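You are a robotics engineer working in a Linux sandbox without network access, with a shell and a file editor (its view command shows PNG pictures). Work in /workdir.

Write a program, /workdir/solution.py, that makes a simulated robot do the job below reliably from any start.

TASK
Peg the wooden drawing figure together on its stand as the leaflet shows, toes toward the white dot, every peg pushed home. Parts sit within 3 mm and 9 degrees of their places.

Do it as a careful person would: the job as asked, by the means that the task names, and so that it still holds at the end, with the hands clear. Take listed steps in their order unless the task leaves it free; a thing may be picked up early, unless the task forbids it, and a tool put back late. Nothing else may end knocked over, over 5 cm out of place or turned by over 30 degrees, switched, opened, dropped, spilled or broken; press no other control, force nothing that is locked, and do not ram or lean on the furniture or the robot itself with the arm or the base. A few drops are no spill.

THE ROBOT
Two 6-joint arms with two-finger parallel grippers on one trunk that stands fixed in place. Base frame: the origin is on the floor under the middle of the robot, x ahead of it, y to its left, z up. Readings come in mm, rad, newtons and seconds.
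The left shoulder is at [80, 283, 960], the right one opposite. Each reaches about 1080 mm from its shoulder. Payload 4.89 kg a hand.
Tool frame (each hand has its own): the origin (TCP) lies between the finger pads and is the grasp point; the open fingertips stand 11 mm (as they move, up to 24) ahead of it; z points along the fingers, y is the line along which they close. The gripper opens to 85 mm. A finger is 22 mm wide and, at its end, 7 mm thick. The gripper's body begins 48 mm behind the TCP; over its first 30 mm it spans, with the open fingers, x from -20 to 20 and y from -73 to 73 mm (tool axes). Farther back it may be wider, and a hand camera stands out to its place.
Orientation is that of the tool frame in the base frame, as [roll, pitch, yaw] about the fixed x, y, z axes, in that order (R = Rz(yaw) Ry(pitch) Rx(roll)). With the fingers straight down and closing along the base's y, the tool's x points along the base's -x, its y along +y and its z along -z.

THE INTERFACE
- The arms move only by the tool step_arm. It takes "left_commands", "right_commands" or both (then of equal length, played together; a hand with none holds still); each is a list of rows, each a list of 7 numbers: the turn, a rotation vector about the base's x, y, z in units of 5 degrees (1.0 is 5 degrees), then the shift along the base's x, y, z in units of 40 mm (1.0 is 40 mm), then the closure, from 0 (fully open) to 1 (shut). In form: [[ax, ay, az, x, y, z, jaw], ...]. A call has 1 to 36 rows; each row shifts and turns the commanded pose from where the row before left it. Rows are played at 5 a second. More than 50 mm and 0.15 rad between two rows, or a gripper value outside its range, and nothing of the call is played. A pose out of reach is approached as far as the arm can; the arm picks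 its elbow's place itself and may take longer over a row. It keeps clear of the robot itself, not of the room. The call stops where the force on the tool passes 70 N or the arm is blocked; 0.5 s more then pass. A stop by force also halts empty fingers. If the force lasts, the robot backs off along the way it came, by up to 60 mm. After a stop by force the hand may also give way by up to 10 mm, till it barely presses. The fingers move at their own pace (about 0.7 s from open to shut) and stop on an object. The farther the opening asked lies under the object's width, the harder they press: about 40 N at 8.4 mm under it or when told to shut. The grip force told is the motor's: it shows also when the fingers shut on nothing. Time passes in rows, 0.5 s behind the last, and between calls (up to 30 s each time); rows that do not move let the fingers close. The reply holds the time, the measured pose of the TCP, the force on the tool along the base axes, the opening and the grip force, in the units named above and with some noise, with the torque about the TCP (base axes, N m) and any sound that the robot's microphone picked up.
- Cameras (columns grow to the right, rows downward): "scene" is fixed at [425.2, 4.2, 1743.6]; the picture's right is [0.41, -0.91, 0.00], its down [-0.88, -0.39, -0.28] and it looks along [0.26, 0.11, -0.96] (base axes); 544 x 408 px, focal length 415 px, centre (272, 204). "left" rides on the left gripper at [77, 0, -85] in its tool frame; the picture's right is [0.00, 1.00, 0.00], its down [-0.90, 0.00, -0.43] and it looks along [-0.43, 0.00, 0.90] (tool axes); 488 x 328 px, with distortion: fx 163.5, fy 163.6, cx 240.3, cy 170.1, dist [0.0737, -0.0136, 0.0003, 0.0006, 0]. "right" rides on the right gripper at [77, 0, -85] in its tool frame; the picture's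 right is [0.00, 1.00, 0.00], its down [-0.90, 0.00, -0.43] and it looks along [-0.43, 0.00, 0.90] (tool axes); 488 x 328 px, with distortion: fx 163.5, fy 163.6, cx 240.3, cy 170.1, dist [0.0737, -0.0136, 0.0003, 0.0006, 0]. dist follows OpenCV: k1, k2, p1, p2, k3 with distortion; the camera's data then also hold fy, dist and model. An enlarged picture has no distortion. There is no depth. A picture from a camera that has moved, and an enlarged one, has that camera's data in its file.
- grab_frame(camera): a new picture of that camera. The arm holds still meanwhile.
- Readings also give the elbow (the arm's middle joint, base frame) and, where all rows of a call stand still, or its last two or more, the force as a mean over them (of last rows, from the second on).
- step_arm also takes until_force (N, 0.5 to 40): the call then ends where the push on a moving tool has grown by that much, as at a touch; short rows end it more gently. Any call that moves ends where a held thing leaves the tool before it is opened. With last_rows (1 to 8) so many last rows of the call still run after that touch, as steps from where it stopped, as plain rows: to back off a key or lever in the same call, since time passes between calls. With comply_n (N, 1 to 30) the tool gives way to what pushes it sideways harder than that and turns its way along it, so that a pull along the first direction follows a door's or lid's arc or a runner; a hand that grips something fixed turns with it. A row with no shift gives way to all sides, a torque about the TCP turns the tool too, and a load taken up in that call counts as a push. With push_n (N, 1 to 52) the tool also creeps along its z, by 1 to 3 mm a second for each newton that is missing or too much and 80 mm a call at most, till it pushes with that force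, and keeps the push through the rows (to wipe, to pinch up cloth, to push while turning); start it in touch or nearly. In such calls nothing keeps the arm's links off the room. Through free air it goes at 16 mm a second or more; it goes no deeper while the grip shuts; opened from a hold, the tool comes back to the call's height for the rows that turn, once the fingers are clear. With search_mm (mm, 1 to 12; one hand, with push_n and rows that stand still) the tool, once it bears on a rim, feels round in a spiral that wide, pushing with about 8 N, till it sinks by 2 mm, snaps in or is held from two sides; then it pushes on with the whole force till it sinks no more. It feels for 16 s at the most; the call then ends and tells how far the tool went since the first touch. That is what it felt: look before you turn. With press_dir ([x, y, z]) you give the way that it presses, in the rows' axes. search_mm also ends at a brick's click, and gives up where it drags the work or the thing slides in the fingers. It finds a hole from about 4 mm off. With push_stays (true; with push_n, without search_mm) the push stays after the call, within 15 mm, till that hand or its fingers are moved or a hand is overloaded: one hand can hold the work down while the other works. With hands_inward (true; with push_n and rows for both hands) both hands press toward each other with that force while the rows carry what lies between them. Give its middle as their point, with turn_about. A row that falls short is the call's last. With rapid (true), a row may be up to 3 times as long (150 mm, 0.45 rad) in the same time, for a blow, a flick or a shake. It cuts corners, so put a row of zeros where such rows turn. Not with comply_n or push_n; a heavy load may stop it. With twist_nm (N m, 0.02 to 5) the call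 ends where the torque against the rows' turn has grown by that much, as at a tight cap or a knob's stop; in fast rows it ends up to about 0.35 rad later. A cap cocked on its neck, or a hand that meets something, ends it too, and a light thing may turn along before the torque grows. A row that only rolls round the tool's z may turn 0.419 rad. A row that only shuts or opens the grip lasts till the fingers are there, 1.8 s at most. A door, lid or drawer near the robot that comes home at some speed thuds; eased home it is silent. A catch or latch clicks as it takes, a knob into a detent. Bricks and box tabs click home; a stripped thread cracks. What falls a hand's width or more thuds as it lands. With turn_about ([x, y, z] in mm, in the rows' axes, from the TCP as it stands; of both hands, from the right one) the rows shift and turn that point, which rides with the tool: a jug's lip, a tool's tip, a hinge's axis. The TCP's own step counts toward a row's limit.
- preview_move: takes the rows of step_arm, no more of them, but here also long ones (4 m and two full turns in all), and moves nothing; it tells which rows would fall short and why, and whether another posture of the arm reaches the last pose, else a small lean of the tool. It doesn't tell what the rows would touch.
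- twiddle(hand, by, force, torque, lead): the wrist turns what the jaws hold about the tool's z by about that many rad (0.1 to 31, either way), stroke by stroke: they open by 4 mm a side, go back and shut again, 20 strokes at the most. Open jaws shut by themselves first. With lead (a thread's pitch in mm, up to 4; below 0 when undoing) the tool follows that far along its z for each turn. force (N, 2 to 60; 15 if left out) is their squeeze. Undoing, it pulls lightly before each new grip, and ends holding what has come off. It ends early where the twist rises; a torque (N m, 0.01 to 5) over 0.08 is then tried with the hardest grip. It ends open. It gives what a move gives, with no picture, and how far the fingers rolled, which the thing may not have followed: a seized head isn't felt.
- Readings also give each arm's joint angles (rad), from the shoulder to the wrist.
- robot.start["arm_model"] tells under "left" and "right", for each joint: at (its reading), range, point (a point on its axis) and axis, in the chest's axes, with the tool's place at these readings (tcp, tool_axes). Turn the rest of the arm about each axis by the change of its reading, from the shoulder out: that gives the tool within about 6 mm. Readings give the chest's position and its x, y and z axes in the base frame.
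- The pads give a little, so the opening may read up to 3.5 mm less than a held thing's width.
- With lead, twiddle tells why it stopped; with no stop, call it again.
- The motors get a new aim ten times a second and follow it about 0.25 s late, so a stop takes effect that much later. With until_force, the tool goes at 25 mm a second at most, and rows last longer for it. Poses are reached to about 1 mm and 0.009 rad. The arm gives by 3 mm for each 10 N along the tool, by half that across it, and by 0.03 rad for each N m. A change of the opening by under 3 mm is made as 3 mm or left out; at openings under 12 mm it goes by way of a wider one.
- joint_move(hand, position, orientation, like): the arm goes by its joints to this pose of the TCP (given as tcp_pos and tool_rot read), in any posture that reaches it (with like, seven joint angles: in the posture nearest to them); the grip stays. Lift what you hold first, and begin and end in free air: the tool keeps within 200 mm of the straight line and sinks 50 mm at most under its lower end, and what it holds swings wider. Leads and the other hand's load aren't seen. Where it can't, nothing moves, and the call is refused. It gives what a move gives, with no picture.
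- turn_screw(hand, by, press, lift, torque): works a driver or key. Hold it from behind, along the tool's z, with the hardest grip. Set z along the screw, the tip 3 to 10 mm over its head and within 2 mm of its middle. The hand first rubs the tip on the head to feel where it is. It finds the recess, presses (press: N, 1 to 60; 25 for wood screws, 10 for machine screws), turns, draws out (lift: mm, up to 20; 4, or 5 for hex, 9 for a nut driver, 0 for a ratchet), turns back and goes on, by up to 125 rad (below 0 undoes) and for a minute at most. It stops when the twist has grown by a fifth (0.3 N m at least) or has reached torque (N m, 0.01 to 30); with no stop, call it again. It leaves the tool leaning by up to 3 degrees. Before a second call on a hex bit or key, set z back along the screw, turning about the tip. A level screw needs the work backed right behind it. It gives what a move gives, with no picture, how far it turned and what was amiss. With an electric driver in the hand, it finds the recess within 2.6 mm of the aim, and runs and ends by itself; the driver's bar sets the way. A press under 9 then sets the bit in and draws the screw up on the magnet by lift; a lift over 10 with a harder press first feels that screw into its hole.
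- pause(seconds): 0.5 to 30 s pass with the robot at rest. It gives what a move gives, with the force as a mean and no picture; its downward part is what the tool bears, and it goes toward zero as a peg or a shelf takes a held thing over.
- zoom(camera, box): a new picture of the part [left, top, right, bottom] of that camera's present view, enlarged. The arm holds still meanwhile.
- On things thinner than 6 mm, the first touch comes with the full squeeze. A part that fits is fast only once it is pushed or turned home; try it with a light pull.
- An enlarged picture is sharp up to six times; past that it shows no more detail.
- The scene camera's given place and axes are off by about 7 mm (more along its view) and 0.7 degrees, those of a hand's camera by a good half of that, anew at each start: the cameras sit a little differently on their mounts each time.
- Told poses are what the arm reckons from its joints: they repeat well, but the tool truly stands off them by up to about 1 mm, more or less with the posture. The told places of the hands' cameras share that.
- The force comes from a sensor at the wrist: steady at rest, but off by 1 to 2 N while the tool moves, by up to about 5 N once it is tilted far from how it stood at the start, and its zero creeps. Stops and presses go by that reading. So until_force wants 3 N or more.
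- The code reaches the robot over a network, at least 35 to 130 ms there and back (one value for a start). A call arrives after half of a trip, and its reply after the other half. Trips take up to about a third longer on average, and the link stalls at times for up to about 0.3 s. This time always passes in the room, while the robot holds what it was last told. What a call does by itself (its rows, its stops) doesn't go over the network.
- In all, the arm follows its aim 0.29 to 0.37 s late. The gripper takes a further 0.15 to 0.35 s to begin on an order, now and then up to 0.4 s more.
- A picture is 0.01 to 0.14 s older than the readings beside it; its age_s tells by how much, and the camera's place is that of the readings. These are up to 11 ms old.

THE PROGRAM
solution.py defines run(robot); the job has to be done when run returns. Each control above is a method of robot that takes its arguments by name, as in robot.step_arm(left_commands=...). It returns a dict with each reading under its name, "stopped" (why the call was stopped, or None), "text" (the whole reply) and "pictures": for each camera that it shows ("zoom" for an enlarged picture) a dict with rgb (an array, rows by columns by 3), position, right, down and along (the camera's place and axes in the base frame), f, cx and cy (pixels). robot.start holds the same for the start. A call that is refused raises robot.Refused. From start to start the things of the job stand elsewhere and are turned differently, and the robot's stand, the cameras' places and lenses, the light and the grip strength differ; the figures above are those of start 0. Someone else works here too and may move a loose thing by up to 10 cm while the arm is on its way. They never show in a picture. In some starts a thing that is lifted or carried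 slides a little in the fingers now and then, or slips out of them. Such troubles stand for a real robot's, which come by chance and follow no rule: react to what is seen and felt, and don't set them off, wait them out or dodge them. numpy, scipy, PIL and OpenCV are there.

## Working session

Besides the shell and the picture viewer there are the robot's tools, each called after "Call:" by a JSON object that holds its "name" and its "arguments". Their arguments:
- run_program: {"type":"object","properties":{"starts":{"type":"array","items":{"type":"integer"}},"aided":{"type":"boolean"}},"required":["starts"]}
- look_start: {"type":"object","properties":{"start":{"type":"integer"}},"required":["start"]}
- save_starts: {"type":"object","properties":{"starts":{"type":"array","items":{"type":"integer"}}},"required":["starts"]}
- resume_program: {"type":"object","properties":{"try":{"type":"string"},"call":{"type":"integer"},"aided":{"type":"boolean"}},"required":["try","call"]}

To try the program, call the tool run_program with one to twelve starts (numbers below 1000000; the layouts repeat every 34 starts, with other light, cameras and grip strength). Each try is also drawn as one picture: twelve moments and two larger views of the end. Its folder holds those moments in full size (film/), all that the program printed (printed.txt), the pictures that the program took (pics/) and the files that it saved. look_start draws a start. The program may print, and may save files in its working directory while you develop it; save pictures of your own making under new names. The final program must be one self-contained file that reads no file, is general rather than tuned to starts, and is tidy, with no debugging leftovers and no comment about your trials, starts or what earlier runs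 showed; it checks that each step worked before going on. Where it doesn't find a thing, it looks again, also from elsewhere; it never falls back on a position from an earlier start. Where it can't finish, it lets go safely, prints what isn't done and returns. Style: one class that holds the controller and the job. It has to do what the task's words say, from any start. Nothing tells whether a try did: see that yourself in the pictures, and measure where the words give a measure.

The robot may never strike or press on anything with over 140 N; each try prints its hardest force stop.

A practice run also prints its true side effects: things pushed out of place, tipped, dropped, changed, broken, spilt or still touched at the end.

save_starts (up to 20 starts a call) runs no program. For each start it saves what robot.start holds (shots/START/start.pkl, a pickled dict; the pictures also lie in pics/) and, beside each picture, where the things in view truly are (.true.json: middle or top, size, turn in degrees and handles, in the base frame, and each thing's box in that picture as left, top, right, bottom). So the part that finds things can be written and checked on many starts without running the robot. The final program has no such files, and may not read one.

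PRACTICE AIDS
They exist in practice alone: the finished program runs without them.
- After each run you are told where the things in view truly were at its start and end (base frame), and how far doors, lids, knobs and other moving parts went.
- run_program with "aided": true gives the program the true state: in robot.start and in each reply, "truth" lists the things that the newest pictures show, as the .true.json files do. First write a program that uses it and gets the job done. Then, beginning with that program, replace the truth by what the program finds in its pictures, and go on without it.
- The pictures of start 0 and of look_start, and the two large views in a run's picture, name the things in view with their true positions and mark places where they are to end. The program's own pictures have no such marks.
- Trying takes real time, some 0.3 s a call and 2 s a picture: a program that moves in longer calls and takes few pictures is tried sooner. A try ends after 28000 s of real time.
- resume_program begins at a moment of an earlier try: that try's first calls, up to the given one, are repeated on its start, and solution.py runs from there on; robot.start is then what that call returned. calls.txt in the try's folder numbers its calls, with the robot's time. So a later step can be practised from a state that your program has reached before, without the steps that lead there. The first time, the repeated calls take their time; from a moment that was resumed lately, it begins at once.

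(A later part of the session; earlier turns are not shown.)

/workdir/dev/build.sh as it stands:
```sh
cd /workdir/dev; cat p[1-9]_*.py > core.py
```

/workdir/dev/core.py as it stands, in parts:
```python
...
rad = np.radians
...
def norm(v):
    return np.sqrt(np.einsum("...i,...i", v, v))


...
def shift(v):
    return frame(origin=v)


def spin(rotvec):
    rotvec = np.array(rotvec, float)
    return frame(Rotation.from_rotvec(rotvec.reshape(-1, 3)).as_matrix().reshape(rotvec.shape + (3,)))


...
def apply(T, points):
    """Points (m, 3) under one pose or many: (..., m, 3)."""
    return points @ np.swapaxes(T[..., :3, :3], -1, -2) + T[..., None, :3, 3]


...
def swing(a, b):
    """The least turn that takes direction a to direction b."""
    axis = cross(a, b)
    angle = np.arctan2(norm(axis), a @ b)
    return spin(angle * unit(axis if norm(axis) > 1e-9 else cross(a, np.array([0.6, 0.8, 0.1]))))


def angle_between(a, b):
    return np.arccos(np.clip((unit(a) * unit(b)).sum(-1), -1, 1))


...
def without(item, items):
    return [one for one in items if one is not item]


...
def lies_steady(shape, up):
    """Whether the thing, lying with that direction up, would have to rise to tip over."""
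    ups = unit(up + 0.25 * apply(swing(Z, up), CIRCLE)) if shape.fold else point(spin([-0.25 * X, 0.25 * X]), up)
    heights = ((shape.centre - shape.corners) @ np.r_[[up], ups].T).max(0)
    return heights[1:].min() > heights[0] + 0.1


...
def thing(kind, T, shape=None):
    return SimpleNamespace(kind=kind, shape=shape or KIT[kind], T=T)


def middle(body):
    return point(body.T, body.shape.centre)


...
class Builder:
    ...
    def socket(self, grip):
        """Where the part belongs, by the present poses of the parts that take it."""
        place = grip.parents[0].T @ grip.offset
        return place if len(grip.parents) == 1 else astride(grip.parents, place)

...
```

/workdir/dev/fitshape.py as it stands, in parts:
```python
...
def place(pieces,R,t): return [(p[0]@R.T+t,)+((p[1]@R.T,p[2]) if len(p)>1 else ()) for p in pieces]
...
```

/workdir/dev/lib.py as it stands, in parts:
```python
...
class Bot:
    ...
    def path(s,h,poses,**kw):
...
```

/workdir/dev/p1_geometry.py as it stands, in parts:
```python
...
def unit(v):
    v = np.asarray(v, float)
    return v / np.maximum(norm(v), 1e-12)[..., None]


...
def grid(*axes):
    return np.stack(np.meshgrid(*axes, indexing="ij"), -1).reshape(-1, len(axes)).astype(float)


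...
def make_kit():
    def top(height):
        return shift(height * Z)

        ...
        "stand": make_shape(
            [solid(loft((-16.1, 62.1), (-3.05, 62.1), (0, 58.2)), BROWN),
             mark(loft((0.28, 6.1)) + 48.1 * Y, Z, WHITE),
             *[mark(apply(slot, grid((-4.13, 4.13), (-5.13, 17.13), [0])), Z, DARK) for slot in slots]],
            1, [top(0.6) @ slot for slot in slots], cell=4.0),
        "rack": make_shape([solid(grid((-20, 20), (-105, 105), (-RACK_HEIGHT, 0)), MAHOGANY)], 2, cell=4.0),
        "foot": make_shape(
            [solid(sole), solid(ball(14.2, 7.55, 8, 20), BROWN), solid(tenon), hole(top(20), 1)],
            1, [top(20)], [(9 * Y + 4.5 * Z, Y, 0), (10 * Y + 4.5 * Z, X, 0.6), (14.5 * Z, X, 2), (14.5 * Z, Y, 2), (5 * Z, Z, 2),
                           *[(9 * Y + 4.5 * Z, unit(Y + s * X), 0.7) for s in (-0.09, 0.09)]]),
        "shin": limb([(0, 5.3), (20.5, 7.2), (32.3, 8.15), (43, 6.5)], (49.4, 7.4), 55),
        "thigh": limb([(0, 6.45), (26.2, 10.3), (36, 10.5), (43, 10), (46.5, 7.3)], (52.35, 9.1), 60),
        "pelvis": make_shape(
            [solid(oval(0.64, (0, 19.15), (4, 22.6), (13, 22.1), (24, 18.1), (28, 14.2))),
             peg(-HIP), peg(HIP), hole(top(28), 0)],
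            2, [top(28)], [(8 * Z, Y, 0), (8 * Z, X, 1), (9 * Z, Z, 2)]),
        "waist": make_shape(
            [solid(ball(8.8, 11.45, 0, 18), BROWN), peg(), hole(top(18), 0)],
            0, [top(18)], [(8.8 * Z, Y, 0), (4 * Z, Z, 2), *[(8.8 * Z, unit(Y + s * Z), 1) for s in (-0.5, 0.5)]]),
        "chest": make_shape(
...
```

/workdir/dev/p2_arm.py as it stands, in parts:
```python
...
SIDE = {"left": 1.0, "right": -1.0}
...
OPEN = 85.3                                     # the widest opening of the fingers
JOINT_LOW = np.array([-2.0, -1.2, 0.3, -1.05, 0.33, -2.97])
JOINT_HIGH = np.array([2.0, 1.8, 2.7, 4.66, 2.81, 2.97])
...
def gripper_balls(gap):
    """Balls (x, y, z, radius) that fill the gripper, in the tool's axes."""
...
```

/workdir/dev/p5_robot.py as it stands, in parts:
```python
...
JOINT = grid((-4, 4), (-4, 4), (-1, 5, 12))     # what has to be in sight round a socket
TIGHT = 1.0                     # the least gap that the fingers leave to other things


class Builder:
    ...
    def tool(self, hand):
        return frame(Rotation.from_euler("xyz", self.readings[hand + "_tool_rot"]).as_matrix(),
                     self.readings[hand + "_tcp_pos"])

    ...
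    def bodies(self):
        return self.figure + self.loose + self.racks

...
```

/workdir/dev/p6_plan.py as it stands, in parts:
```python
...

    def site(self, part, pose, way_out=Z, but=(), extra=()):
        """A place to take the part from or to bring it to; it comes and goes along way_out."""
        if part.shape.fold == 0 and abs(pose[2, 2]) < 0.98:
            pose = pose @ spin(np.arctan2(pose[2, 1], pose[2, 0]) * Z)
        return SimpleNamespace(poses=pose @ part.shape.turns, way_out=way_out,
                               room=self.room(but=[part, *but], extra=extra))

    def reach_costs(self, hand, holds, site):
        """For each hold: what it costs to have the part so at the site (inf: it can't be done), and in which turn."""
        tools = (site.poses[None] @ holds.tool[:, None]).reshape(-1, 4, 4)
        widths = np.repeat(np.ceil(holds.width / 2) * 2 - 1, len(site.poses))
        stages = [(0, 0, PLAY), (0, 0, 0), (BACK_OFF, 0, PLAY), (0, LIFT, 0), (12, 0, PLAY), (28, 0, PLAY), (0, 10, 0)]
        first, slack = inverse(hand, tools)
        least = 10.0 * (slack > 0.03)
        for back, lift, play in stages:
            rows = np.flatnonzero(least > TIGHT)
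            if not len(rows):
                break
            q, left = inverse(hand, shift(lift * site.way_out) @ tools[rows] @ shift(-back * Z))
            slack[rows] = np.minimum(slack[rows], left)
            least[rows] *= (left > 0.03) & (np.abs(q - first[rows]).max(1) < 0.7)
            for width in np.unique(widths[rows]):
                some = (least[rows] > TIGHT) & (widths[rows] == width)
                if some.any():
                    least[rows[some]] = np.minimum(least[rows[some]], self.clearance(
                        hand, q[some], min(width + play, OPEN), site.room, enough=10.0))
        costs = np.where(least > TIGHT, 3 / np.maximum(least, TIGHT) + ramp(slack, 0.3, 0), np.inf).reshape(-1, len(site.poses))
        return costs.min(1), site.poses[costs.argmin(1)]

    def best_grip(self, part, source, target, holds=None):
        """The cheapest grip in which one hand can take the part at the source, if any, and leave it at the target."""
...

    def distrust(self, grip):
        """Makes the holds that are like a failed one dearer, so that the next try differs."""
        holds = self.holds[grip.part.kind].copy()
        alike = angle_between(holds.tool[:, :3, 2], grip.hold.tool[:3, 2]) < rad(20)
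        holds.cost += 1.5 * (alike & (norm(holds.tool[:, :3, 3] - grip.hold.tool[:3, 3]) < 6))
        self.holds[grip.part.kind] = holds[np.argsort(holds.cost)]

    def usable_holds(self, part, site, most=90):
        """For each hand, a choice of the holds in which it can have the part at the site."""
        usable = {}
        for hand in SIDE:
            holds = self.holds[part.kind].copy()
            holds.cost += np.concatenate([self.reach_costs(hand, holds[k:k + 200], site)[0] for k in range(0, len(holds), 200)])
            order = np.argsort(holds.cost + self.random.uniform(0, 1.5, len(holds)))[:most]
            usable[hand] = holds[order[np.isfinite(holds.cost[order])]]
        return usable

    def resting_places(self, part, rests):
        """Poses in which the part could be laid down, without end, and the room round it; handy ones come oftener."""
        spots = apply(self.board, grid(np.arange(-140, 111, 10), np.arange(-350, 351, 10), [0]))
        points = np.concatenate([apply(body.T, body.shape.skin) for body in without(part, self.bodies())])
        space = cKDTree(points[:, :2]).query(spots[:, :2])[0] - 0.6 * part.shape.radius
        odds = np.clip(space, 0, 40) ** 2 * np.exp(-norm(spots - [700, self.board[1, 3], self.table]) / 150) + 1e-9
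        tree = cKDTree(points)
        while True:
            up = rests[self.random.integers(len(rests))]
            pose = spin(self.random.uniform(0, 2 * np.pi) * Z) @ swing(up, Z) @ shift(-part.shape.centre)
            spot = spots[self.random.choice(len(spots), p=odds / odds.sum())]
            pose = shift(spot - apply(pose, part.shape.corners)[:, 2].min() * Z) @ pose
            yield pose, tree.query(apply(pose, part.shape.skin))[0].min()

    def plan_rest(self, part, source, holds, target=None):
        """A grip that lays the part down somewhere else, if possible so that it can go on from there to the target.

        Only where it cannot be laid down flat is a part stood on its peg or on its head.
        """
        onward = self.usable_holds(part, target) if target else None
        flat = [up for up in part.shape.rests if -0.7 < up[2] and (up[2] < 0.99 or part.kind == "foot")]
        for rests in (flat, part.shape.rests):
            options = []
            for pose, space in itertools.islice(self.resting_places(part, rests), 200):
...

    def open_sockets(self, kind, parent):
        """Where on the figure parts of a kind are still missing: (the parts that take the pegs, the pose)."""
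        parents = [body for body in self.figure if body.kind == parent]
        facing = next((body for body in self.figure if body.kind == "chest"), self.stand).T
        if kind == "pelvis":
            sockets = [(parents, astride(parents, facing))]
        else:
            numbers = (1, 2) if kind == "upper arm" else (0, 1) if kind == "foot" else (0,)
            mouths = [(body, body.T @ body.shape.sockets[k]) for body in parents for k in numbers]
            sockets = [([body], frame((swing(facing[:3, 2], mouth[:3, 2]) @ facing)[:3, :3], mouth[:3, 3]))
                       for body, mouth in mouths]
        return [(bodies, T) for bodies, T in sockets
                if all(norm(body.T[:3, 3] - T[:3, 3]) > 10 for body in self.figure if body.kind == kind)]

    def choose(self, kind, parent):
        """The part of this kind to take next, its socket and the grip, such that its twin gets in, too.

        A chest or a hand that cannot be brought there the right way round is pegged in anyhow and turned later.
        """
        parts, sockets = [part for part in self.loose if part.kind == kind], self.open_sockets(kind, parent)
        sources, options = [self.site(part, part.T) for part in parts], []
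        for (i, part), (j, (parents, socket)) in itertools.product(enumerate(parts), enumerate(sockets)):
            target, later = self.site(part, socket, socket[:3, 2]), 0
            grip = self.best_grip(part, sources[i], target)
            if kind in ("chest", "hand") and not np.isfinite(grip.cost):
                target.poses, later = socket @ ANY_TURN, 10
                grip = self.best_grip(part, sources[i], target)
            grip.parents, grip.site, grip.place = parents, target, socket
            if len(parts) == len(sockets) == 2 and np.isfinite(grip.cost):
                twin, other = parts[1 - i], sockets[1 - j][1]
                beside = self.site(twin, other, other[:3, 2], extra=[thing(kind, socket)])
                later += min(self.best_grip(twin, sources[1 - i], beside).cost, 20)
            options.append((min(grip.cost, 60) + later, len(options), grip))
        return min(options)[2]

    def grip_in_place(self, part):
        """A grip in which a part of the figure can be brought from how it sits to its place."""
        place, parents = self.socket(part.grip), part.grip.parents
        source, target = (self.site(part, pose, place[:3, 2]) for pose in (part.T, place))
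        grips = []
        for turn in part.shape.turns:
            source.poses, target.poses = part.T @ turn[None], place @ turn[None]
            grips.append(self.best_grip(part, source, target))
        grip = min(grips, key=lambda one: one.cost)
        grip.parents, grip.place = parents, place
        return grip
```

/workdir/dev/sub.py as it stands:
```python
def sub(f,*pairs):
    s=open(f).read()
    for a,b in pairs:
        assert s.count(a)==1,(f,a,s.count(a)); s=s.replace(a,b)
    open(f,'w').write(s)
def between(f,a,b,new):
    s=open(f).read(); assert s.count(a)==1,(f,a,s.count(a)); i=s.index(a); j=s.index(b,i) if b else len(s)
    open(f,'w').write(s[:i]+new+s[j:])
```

```bash
cd /workdir/dev; python - <<'E'
from sub import *
sub('p1_geometry.py',('''            1, [top(20)], [(9 * Y + 4.5 * Z, Y, 0), (10 * Y + 4.5 * Z, X, 0.6), (14.5 * Z, X, 2), (14.5 * Z, Y, 2), (5 * Z, Z, 2),
                           *[(9 * Y + 4.5 * Z, unit(Y + s * X), 0.7) for s in (-0.09, 0.09)]]),''',
'''            1, [top(20)],
            [(10 * Y + 4.5 * Z, X, 0.6), (14.5 * Z, X, 2), (14.5 * Z, Y, 2), (5 * Z, Z, 2),
             *[(9 * Y + (4.5 + 3 * up) * Z, unit(Y + 0.09 * side * X), 0.7 * abs(side) + 0.6 * up)
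               for up, side in grid((0, 1), (-1, 0, 1))]]),'''))
E
sh build.sh; (timeout 3000 python t_mc.py 1 10 hand neck head beret "upper arm" forearm chest > /tmp/mc2.txt 2>&1 &); (timeout 3000 python t_mc.py 1 10 pelvis waist shin thigh foot > /tmp/mc1.txt 2>&1 &) ; sleep 570; cat /tmp/mc?.txt
```

```text
foot [0.99 0.09 0.06] steady d+ ddd+ d+ dd+ d+ dd+ d+ d+ dddddd! d+ 154s
foot [-0.99 0.09 0.06] steady dd+ dddddd! dd+ dd+ d+ d+ d+ ddddd+ dddd+ dd+ 227s
foot [0.40 -0.45 -0.80] wobbly xx! xx! xx! xx! xx! xx! xx! xx! xx! xx! 8s
foot [-0.40 -0.45 -0.80] wobbly xx! xx! xx! xx! xx! xx! xx! xx! xx! xx! 9s
foot [-0.00 -0.50 -0.87] steady d+ xx! d+ d+ d+ xx! d+ d+ d+ d+ 36s
foot [0.00 1.00 0.02] steady d+ d+ d+ d+ d+ d+ d+ d+ + d+ 57s
foot [0.00 -0.00 1.00] steady + + + + + + + + + + 5s
foot [0.00 -0.76 0.65] steady + + + + + d+ + d+ + + 15s
foot [-0.00 -1.00 0.00] wobbly d+ + d+ d+ d+ d+ d+ d+ d+ d+ 50s
chest [0.07 0.99 0.08] steady + + + + + + + + + T 2s
chest [0.04 0.63 -0.78] wobbly + T xx! d+ + + T T xx! T 23s
chest [-0.00 0.33 -0.94] wobbly ddd+ ddd+ T dT d+ dT T ddd+ T d+ 232s
chest [0.00 -0.00 1.00] wobbly + + + + + + + + + + 1s
neck [0.00 1.00 -0.06] steady d+ + d+ + d+ d+ + + + + 16s
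```

```bash
cd /workdir/dev; pkill -f t_mc.py; cat > /tmp/e4.py <<'E'
import sys; sys.path.insert(0,'/workdir/dev')
from sub import *
open('p2_arm.py','a').write('''

def clear_of_ground(shape, holds, up):
    """Which of the holds keep the gripper off the level ground on which the part rests with that direction up."""
    ups, clear = up @ shape.turns[:, :3, :3], np.zeros(len(holds), bool)
    for width in np.unique(holds.width.round()):
        some, balls = holds.width.round() == width, gripper_balls(width)
        heights = apply(holds.tool[some], balls[:, :3]) @ ups.T - balls[:, 3:]
        clear[some] = (heights.min(1) > (shape.corners @ up).min() + TIGHT).any(1)
    return clear


def repriced(holds, extra):
    """The holds with extra costs, the best first; those that cost too much are left out."""
    holds = holds.copy()
    holds.cost += extra
    return holds[np.argsort(holds.cost)[:np.isfinite(holds.cost).sum()]]
''')
sub('p2_arm.py',('JOINT_LOW =','TIGHT = 1.0                                     # the least gap that the fingers leave to other things\nJOINT_LOW ='))
sub('p5_robot.py',('TIGHT = 1.0                     # the least gap that the fingers leave to other things\n','REGRIP = 25.0                   # what it costs to lay a part down and take it anew\n'))
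between('p6_plan.py','    def distrust(','    def open_sockets(','''    def distrust(self, grip):
        """Makes the holds that are like a failed one dearer, so that the next try differs."""
        holds = self.holds[grip.part.kind]
        alike = angle_between(holds.tool[:, :3, 2], grip.hold.tool[:3, 2]) < rad(20)
        alike &= norm(holds.tool[:, :3, 3] - grip.hold.tool[:3, 3]) < 6
        self.holds[grip.part.kind] = repriced(holds, 1.5 * alike)

    def hold_costs(self, part, site):
        """For each hand, what each of the holds costs at the site."""
        batches = np.array_split(self.holds[part.kind], len(self.holds[part.kind]) // 200 + 1)
        return {hand: np.concatenate([self.reach_costs(hand, holds, site)[0] for holds in batches]) for hand in SIDE}

    def usable_holds(self, part, site):
        """For each hand, the holds in which it can have the part at the site."""
        return {hand: repriced(self.holds[part.kind], costs) for hand, costs in self.hold_costs(part, site).items()}

    def ways_to_rest(self, part, target):
        """The ways in which the part can rest on its way to the target, if any; the best first.

        For each: the direction that points up, a cost for unsteadiness, and the holds in which it can go on.
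        """
        shape, holds = part.shape, self.holds[part.kind]
        clear = np.array([clear_of_ground(shape, holds, up) for up in shape.rests])
        unsteady = np.array([0 if lies_steady(shape, up) else 40 if abs(up[2]) > 0.75 else 4 for up in shape.rests])
        direct = self.hold_costs(part, target) if target else {hand: 0 * holds.cost for hand in SIDE}
        indirect = np.inf
        for _ in range(3):
            onward = holds.cost + np.minimum(np.minimum(*direct.values()), indirect)
            prices = unsteady + np.where(clear, onward, np.inf).min(1)
            indirect = REGRIP + np.where(clear, prices[:, None], np.inf).min(0)
        return [(shape.rests[k], unsteady[k],
                 {hand: repriced(holds[clear[k]], np.minimum(direct[hand], indirect)[clear[k]]) for hand in SIDE})
                for k in np.argsort(prices) if np.isfinite(prices[k])]

    def resting_places(self, part, up, count):
        """Up to count poses in which the part could rest so, and the room round each; handy ones come oftener."""
        spots = apply(self.board, grid(np.arange(-140, 111, 10), np.arange(-350, 351, 10), [0]))
        points = np.concatenate([apply(body.T, body.shape.skin) for body in without(part, self.bodies())])
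        space = cKDTree(points[:, :2]).query(spots[:, :2])[0] - 0.6 * part.shape.radius
        odds = np.clip(space, 0, 40) ** 2 * np.exp(-norm(spots - [700, self.board[1, 3], self.table]) / 150) + 1e-9
        poses = spin(self.random.uniform(0, 2 * np.pi, (count, 1)) * Z) @ swing(up, Z) @ shift(-part.shape.centre)
        height = ((part.shape.centre - part.shape.corners) @ up).max()
        poses = shift(self.random.choice(spots, count, p=odds / odds.sum()) + height * Z) @ poses
        spaces = cKDTree(points).query(apply(poses, part.shape.skin[::3]))[0].min(1)
        return zip(poses[spaces > 10], spaces[spaces > 10])

    def plan_rest(self, part, source, holds, target=None):
        """A grip that lays the part down somewhere else, so that it can best go on from there; or None."""
        room, options = self.room(but=[part]), []
        for up, unsteady, onward in self.ways_to_rest(part, target):
            least = unsteady + min(some.cost.min(initial=np.inf) for some in onward.values())
            fitting = {hand: some[clear_of_ground(part.shape, some, up)][:60] for hand, some in holds.items()}
            for pose, space in self.resting_places(part, up, 120 * any(map(len, fitting.values()))):
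                if sum(cost < least + 15 for cost, _, _ in options) > 7:
                    break
                rest = self.site(part, pose, room)
                grip = self.best_grip(part, source, rest, fitting)
                if np.isfinite(grip.cost):
                    later = self.best_grip(part, None, rest, onward).cost
                    options.append((grip.cost + unsteady + min(later, 200) + 30 / space, len(options), grip))
        return min(options)[2] if options else None

    def plan_detour(self, part, target):
        """A grip that gets the part, or one that is in its way, into a better place; or None."""
        source = self.site(part, part.T)
        grip = self.plan_rest(part, source, self.usable_holds(part, source), target)
        neighbours = sorted(without(part, self.loose), key=lambda other: norm(middle(other) - middle(part)))
        for count, other in enumerate(neighbours[:3 * (grip is None)], 1):
            cleared = self.site(part, part.T, self.room(but=[part, *neighbours[:count]]))
            if grip is None and any(map(len, self.usable_holds(part, cleared).values())):
                source = self.site(other, other.T)
                grip = self.plan_rest(other, source, self.usable_holds(other, source))
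        return grip

''')
between('p6_plan.py','    def site(','    def reach_costs(','''    def site(self, part, pose, room=None, way_out=Z):
        """A place to take the part from or to bring it to; it comes and goes along way_out."""
        if part.shape.fold == 0 and abs(pose[2, 2]) < 0.98:
            pose = pose @ spin(np.arctan2(pose[2, 1], pose[2, 0]) * Z)
        return SimpleNamespace(poses=pose @ part.shape.turns, way_out=way_out, room=room or self.room(but=[part]))

''')
sub('p6_plan.py',
('self.site(part, socket, socket[:3, 2]), 0','self.site(part, socket, way_out=socket[:3, 2]), 0'),
('self.site(twin, other, other[:3, 2], extra=[thing(kind, socket)])','self.site(twin, other, self.room(but=parts, extra=[thing(kind, socket)]), other[:3, 2])'),
('self.site(part, pose, place[:3, 2]) for','self.site(part, pose, way_out=place[:3, 2]) for'))
E
python /tmp/e4.py; sh build.sh; sed -n '/def reach_costs/,/return best/p' p6_plan.py; (timeout 3000 python t_mc.py 1 10 hand neck head beret "upper arm" forearm chest > /tmp/mc2.txt 2>&1 &); (timeout 3000 python t_mc.py 1 10 pelvis waist shin thigh foot > /tmp/mc1.txt 2>&1 &) ; sleep 400; cat /tmp/mc?.txt
```

```text
    def reach_costs(self, hand, holds, site):
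        """For each hold: what it costs to have the part so at the site (inf: it can't be done), and in which turn."""
        tools = (site.poses[None] @ holds.tool[:, None]).reshape(-1, 4, 4)
        widths = np.repeat(np.ceil(holds.width / 2) * 2 - 1, len(site.poses))
        stages = [(0, 0, PLAY), (0, 0, 0), (BACK_OFF, 0, PLAY), (0, LIFT, 0), (12, 0, PLAY), (28, 0, PLAY), (0, 10, 0)]
        first, slack = inverse(hand, tools)
        least = 10.0 * (slack > 0.03)
        for back, lift, play in stages:
            rows = np.flatnonzero(least > TIGHT)
            if not len(rows):
                break
            q, left = inverse(hand, shift(lift * site.way_out) @ tools[rows] @ shift(-back * Z))
            slack[rows] = np.minimum(slack[rows], left)
            least[rows] *= (left > 0.03) & (np.abs(q - first[rows]).max(1) < 0.7)
            for width in np.unique(widths[rows]):
                some = (least[rows] > TIGHT) & (widths[rows] == width)
                if some.any():
                    least[rows[some]] = np.minimum(least[rows[some]], self.clearance(
                        hand, q[some], min(width + play, OPEN), site.room, enough=10.0))
        costs = np.where(least > TIGHT, 3 / np.maximum(least, TIGHT) + ramp(slack, 0.3, 0), np.inf).reshape(-1, len(site.poses))
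        return costs.min(1), site.poses[costs.argmin(1)]

    def best_grip(self, part, source, target, holds=None):
        """The cheapest grip in which one hand can take the part at the source, if any, and leave it at the target."""
        best = SimpleNamespace(part=part, cost=np.inf)
        for first, hand in itertools.product(range(0, len(self.holds[part.kind]), 60), SIDE):
            some = (holds[hand] if holds else self.holds[part.kind])[first:first + 60]
            some = some[some.cost + 0.9 < best.cost]
            if not len(some):
                continue
            picks, sources = self.reach_costs(hand, some, source) if source else (0 * some.cost, some.tool)
            rows = np.flatnonzero(some.cost + picks + 0.4 < best.cost)
            places, targets = self.reach_costs(hand, some[rows], target)
            totals = some.cost[rows] + picks[rows] + places
            if totals.min(initial=np.inf) < best.cost:
                k = totals.argmin()
                best = SimpleNamespace(part=part, cost=totals[k], hand=hand, hold=some[rows[k]], site=target,
                                       source=sources[rows[k]], target=targets[k])
        return best
foot [0.99 0.09 0.06] steady d+ dd+ d+ dd+ d+ dd+ d+ d+ dd+ d+ 25s
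foot [-0.99 0.09 0.06] steady dd+ d+ dd+ dd+ d+ d+ d+ dd+ dd+ dd+ 29s
foot [0.40 -0.45 -0.80] wobbly xx! xx! xx! xx! xx! xx! xx! xx! xx! xx! 14s
foot [-0.40 -0.45 -0.80] wobbly xx! xx! xx! xx! xx! xx! xx! xx! xx! xx! 14s
foot [-0.00 -0.50 -0.87] steady d+ xx! d+ d+ d+ xx! d+ d+ d+ d+ 19s
foot [0.00 1.00 0.02] steady d+ d+ d+ d+ d+ d+ d+ d+ + d+ 19s
foot [0.00 -0.00 1.00] steady + + + + + + + + + + 4s
foot [0.00 -0.76 0.65] steady + + + + + d+ + d+ + + 8s
foot [-0.00 -1.00 0.00] wobbly d+ + d+ d+ d+ d+ d+ d+ d+ d+ 22s
shin [0.00 1.00 0.08] steady + + + + + + + + + + 5s
shin [0.00 0.00 -1.00] steady d+ d+ d+ d+ d+ d+ d+ d+ d+ d+ 39s
shin [0.00 0.00 1.00] wobbly + + + + + + + + + + 3s
thigh [0.00 1.00 0.02] steady + + + d+ + + + + + + 6s
thigh [0.00 0.00 -1.00] steady d+ d+ d+ d+ d+ d+ d+ d+ d+ d+ 37s
thigh [0.00 0.00 1.00] wobbly + + + + + + + + + + 3s
pelvis [-0.06 0.97 -0.23] steady + + + + + d+ + + xx! + 6s
pelvis [0.00 -0.00 -1.00] steady d+ d+ d+ d+ d+ d+ d+ d+ d+ d+ 20s
pelvis [0.00 0.69 0.73] wobbly + + + + + + + d+ + + 3s
pelvis [0.00 0.00 1.00] wobbly + + + + + + + + + + 1s
waist [0.00 0.00 -1.00] steady d+ d+ d+ d+ d+ d+ d+ d+ d+ d+ 41s
waist [0.00 0.91 0.41] steady + + + + + + + + + + 4s
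waist [0.00 1.00 0.06] wobbly + + + + + + + + + + 5s
waist [0.00 0.96 -0.29] wobbly + d+ + d+ + + + + + + 14s
waist [0.00 0.79 -0.61] wobbly d+ + + d+ d+ d+ d+ d+ + + 31s
waist [0.00 0.00 1.00] wobbly + + + + + + + + + + 4s
chest [0.07 0.99 0.08] steady + + + + + + + + + T 2s
chest [0.04 0.63 -0.78] wobbly + T xx! d+ + + T T xx! T 17s
chest [-0.00 0.33 -0.94] wobbly d+ dT T d+ d+ dT T d+ T d+ 32s
chest [0.00 -0.00 1.00] wobbly + + + + + + + + + + 1s
neck [0.00 1.00 -0.06] steady d+ + d+ + d+ d+ + + + + 14s
neck [0.00 0.00 -1.00] steady xx! xx! xx! xx! xx! xx! xx! xx! xx! xx! 36s
neck [0.00 0.00 1.00] wobbly + + + + + + + + + + 3s
head [0.00 0.96 0.29] steady + + + + + + + xx! + + 4s
head [0.00 0.00 -1.00] steady d+ d+ d+ d+ d+ d+ d+ d+ d+ d+ 23s
head [0.00 0.73 -0.68] wobbly + + + + + xx! + + + + 3s
head [0.00 0.00 1.00] wobbly + + + + + + + + + + 2s
beret [0.00 0.36 -0.93] steady + d+ + xx! + + + xx! + xx! 11s
beret [0.00 0.00 -1.00] wobbly d+ + d+ d+ d+ d+ + + d+ xx! 20s
beret [0.00 0.65 0.76] steady + + + + + + + + + + 2s
beret [0.00 0.00 1.00] wobbly + + + + + + + + + + 2s
beret [0.00 1.00 -0.00] wobbly + + + + + + + + + + 2s
upper arm [0.00 1.00 -0.04] steady + + + xx! + + + + + + 10s
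upper arm [0.00 0.00 -1.00] steady + + + d+ + + + + d+ + 14s
upper arm [0.00 0.00 1.00] wobbly + + + + + + + + + + 4s
forearm [0.00 1.00 -0.02] steady + + + + + + + + + + 7s
forearm [0.00 0.00 -1.00] steady + d+ + + + d+ d+ + + + 24s
forearm [0.00 0.00 1.00] wobbly + + + + + + + + + + 5s
hand [0.00 1.00 -0.00] steady + xx! T dT T + + xx! T dT 26s
hand [0.99 0.00 -0.11] steady T dT + T + + T + T d+ 18s
hand [0.97 0.00 0.25] wobbly + + T + + + + + T + 3s
hand [0.00 0.00 -1.00] steady d+ + T T T T + + d+ + 15s
hand [0.00 -0.00 1.00] wobbly + + + + + + + + + + 2s
```

```bash
cd /workdir; ls; ls dev; wc -l dev/p[1-9]_*.py; df -h . | tail -1
```

```text
KEEP
__pycache__
dev
mont.py
pics
runs
shots
solution.py
start0
tmp.png
tr.py
v.png
__pycache__
build.sh
cal1.npy
core.py
data.py
debug.py
exp.py
exp_body.py
exp_grip.py
exp_hook.py
fit_all.py
fit_beret.py
fit_chest.py
fit_foot.py
fit_stand.py
fitparts.py
fitshape.py
frompics.py
kin.py
lib.py
moves.py
p1_geometry.py
p2_arm.py
p3_vision.py
p4_survey.py
p5_robot.py
p6_plan.py
p7_job.bak020
p7_job.bak025
p7_job.py
refit.py
sub.py
t_ba.py
t_bite.py
t_body.py
t_calib.py
t_chest.py
t_dbg.py
t_det.py
t_find.py
t_grip.py
t_knock.py
t_knock2.py
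t_knock3.py
t_leaf.py
t_leaf2.py
t_low.py
t_mc.py
t_mc2.py
t_mc3.py
t_mc4.py
t_miss.py
t_plan.py
t_plan2.py
t_plan3.py
t_plan4.py
t_plan5.py
t_rec.py
t_tries.py
t_viewerr.py
v1.py
v2.py
v3.py
v4.py
v5.py
v6.py
v7.py
v8.py
v9.py
   314 dev/p1_geometry.py
   184 dev/p2_arm.py
   290 dev/p3_vision.py
   251 dev/p4_survey.py
   451 dev/p5_robot.py
   169 dev/p6_plan.py
   589 dev/p7_job.py
  2248 total
/dev/vda        252G   60G   22G  73% /
```

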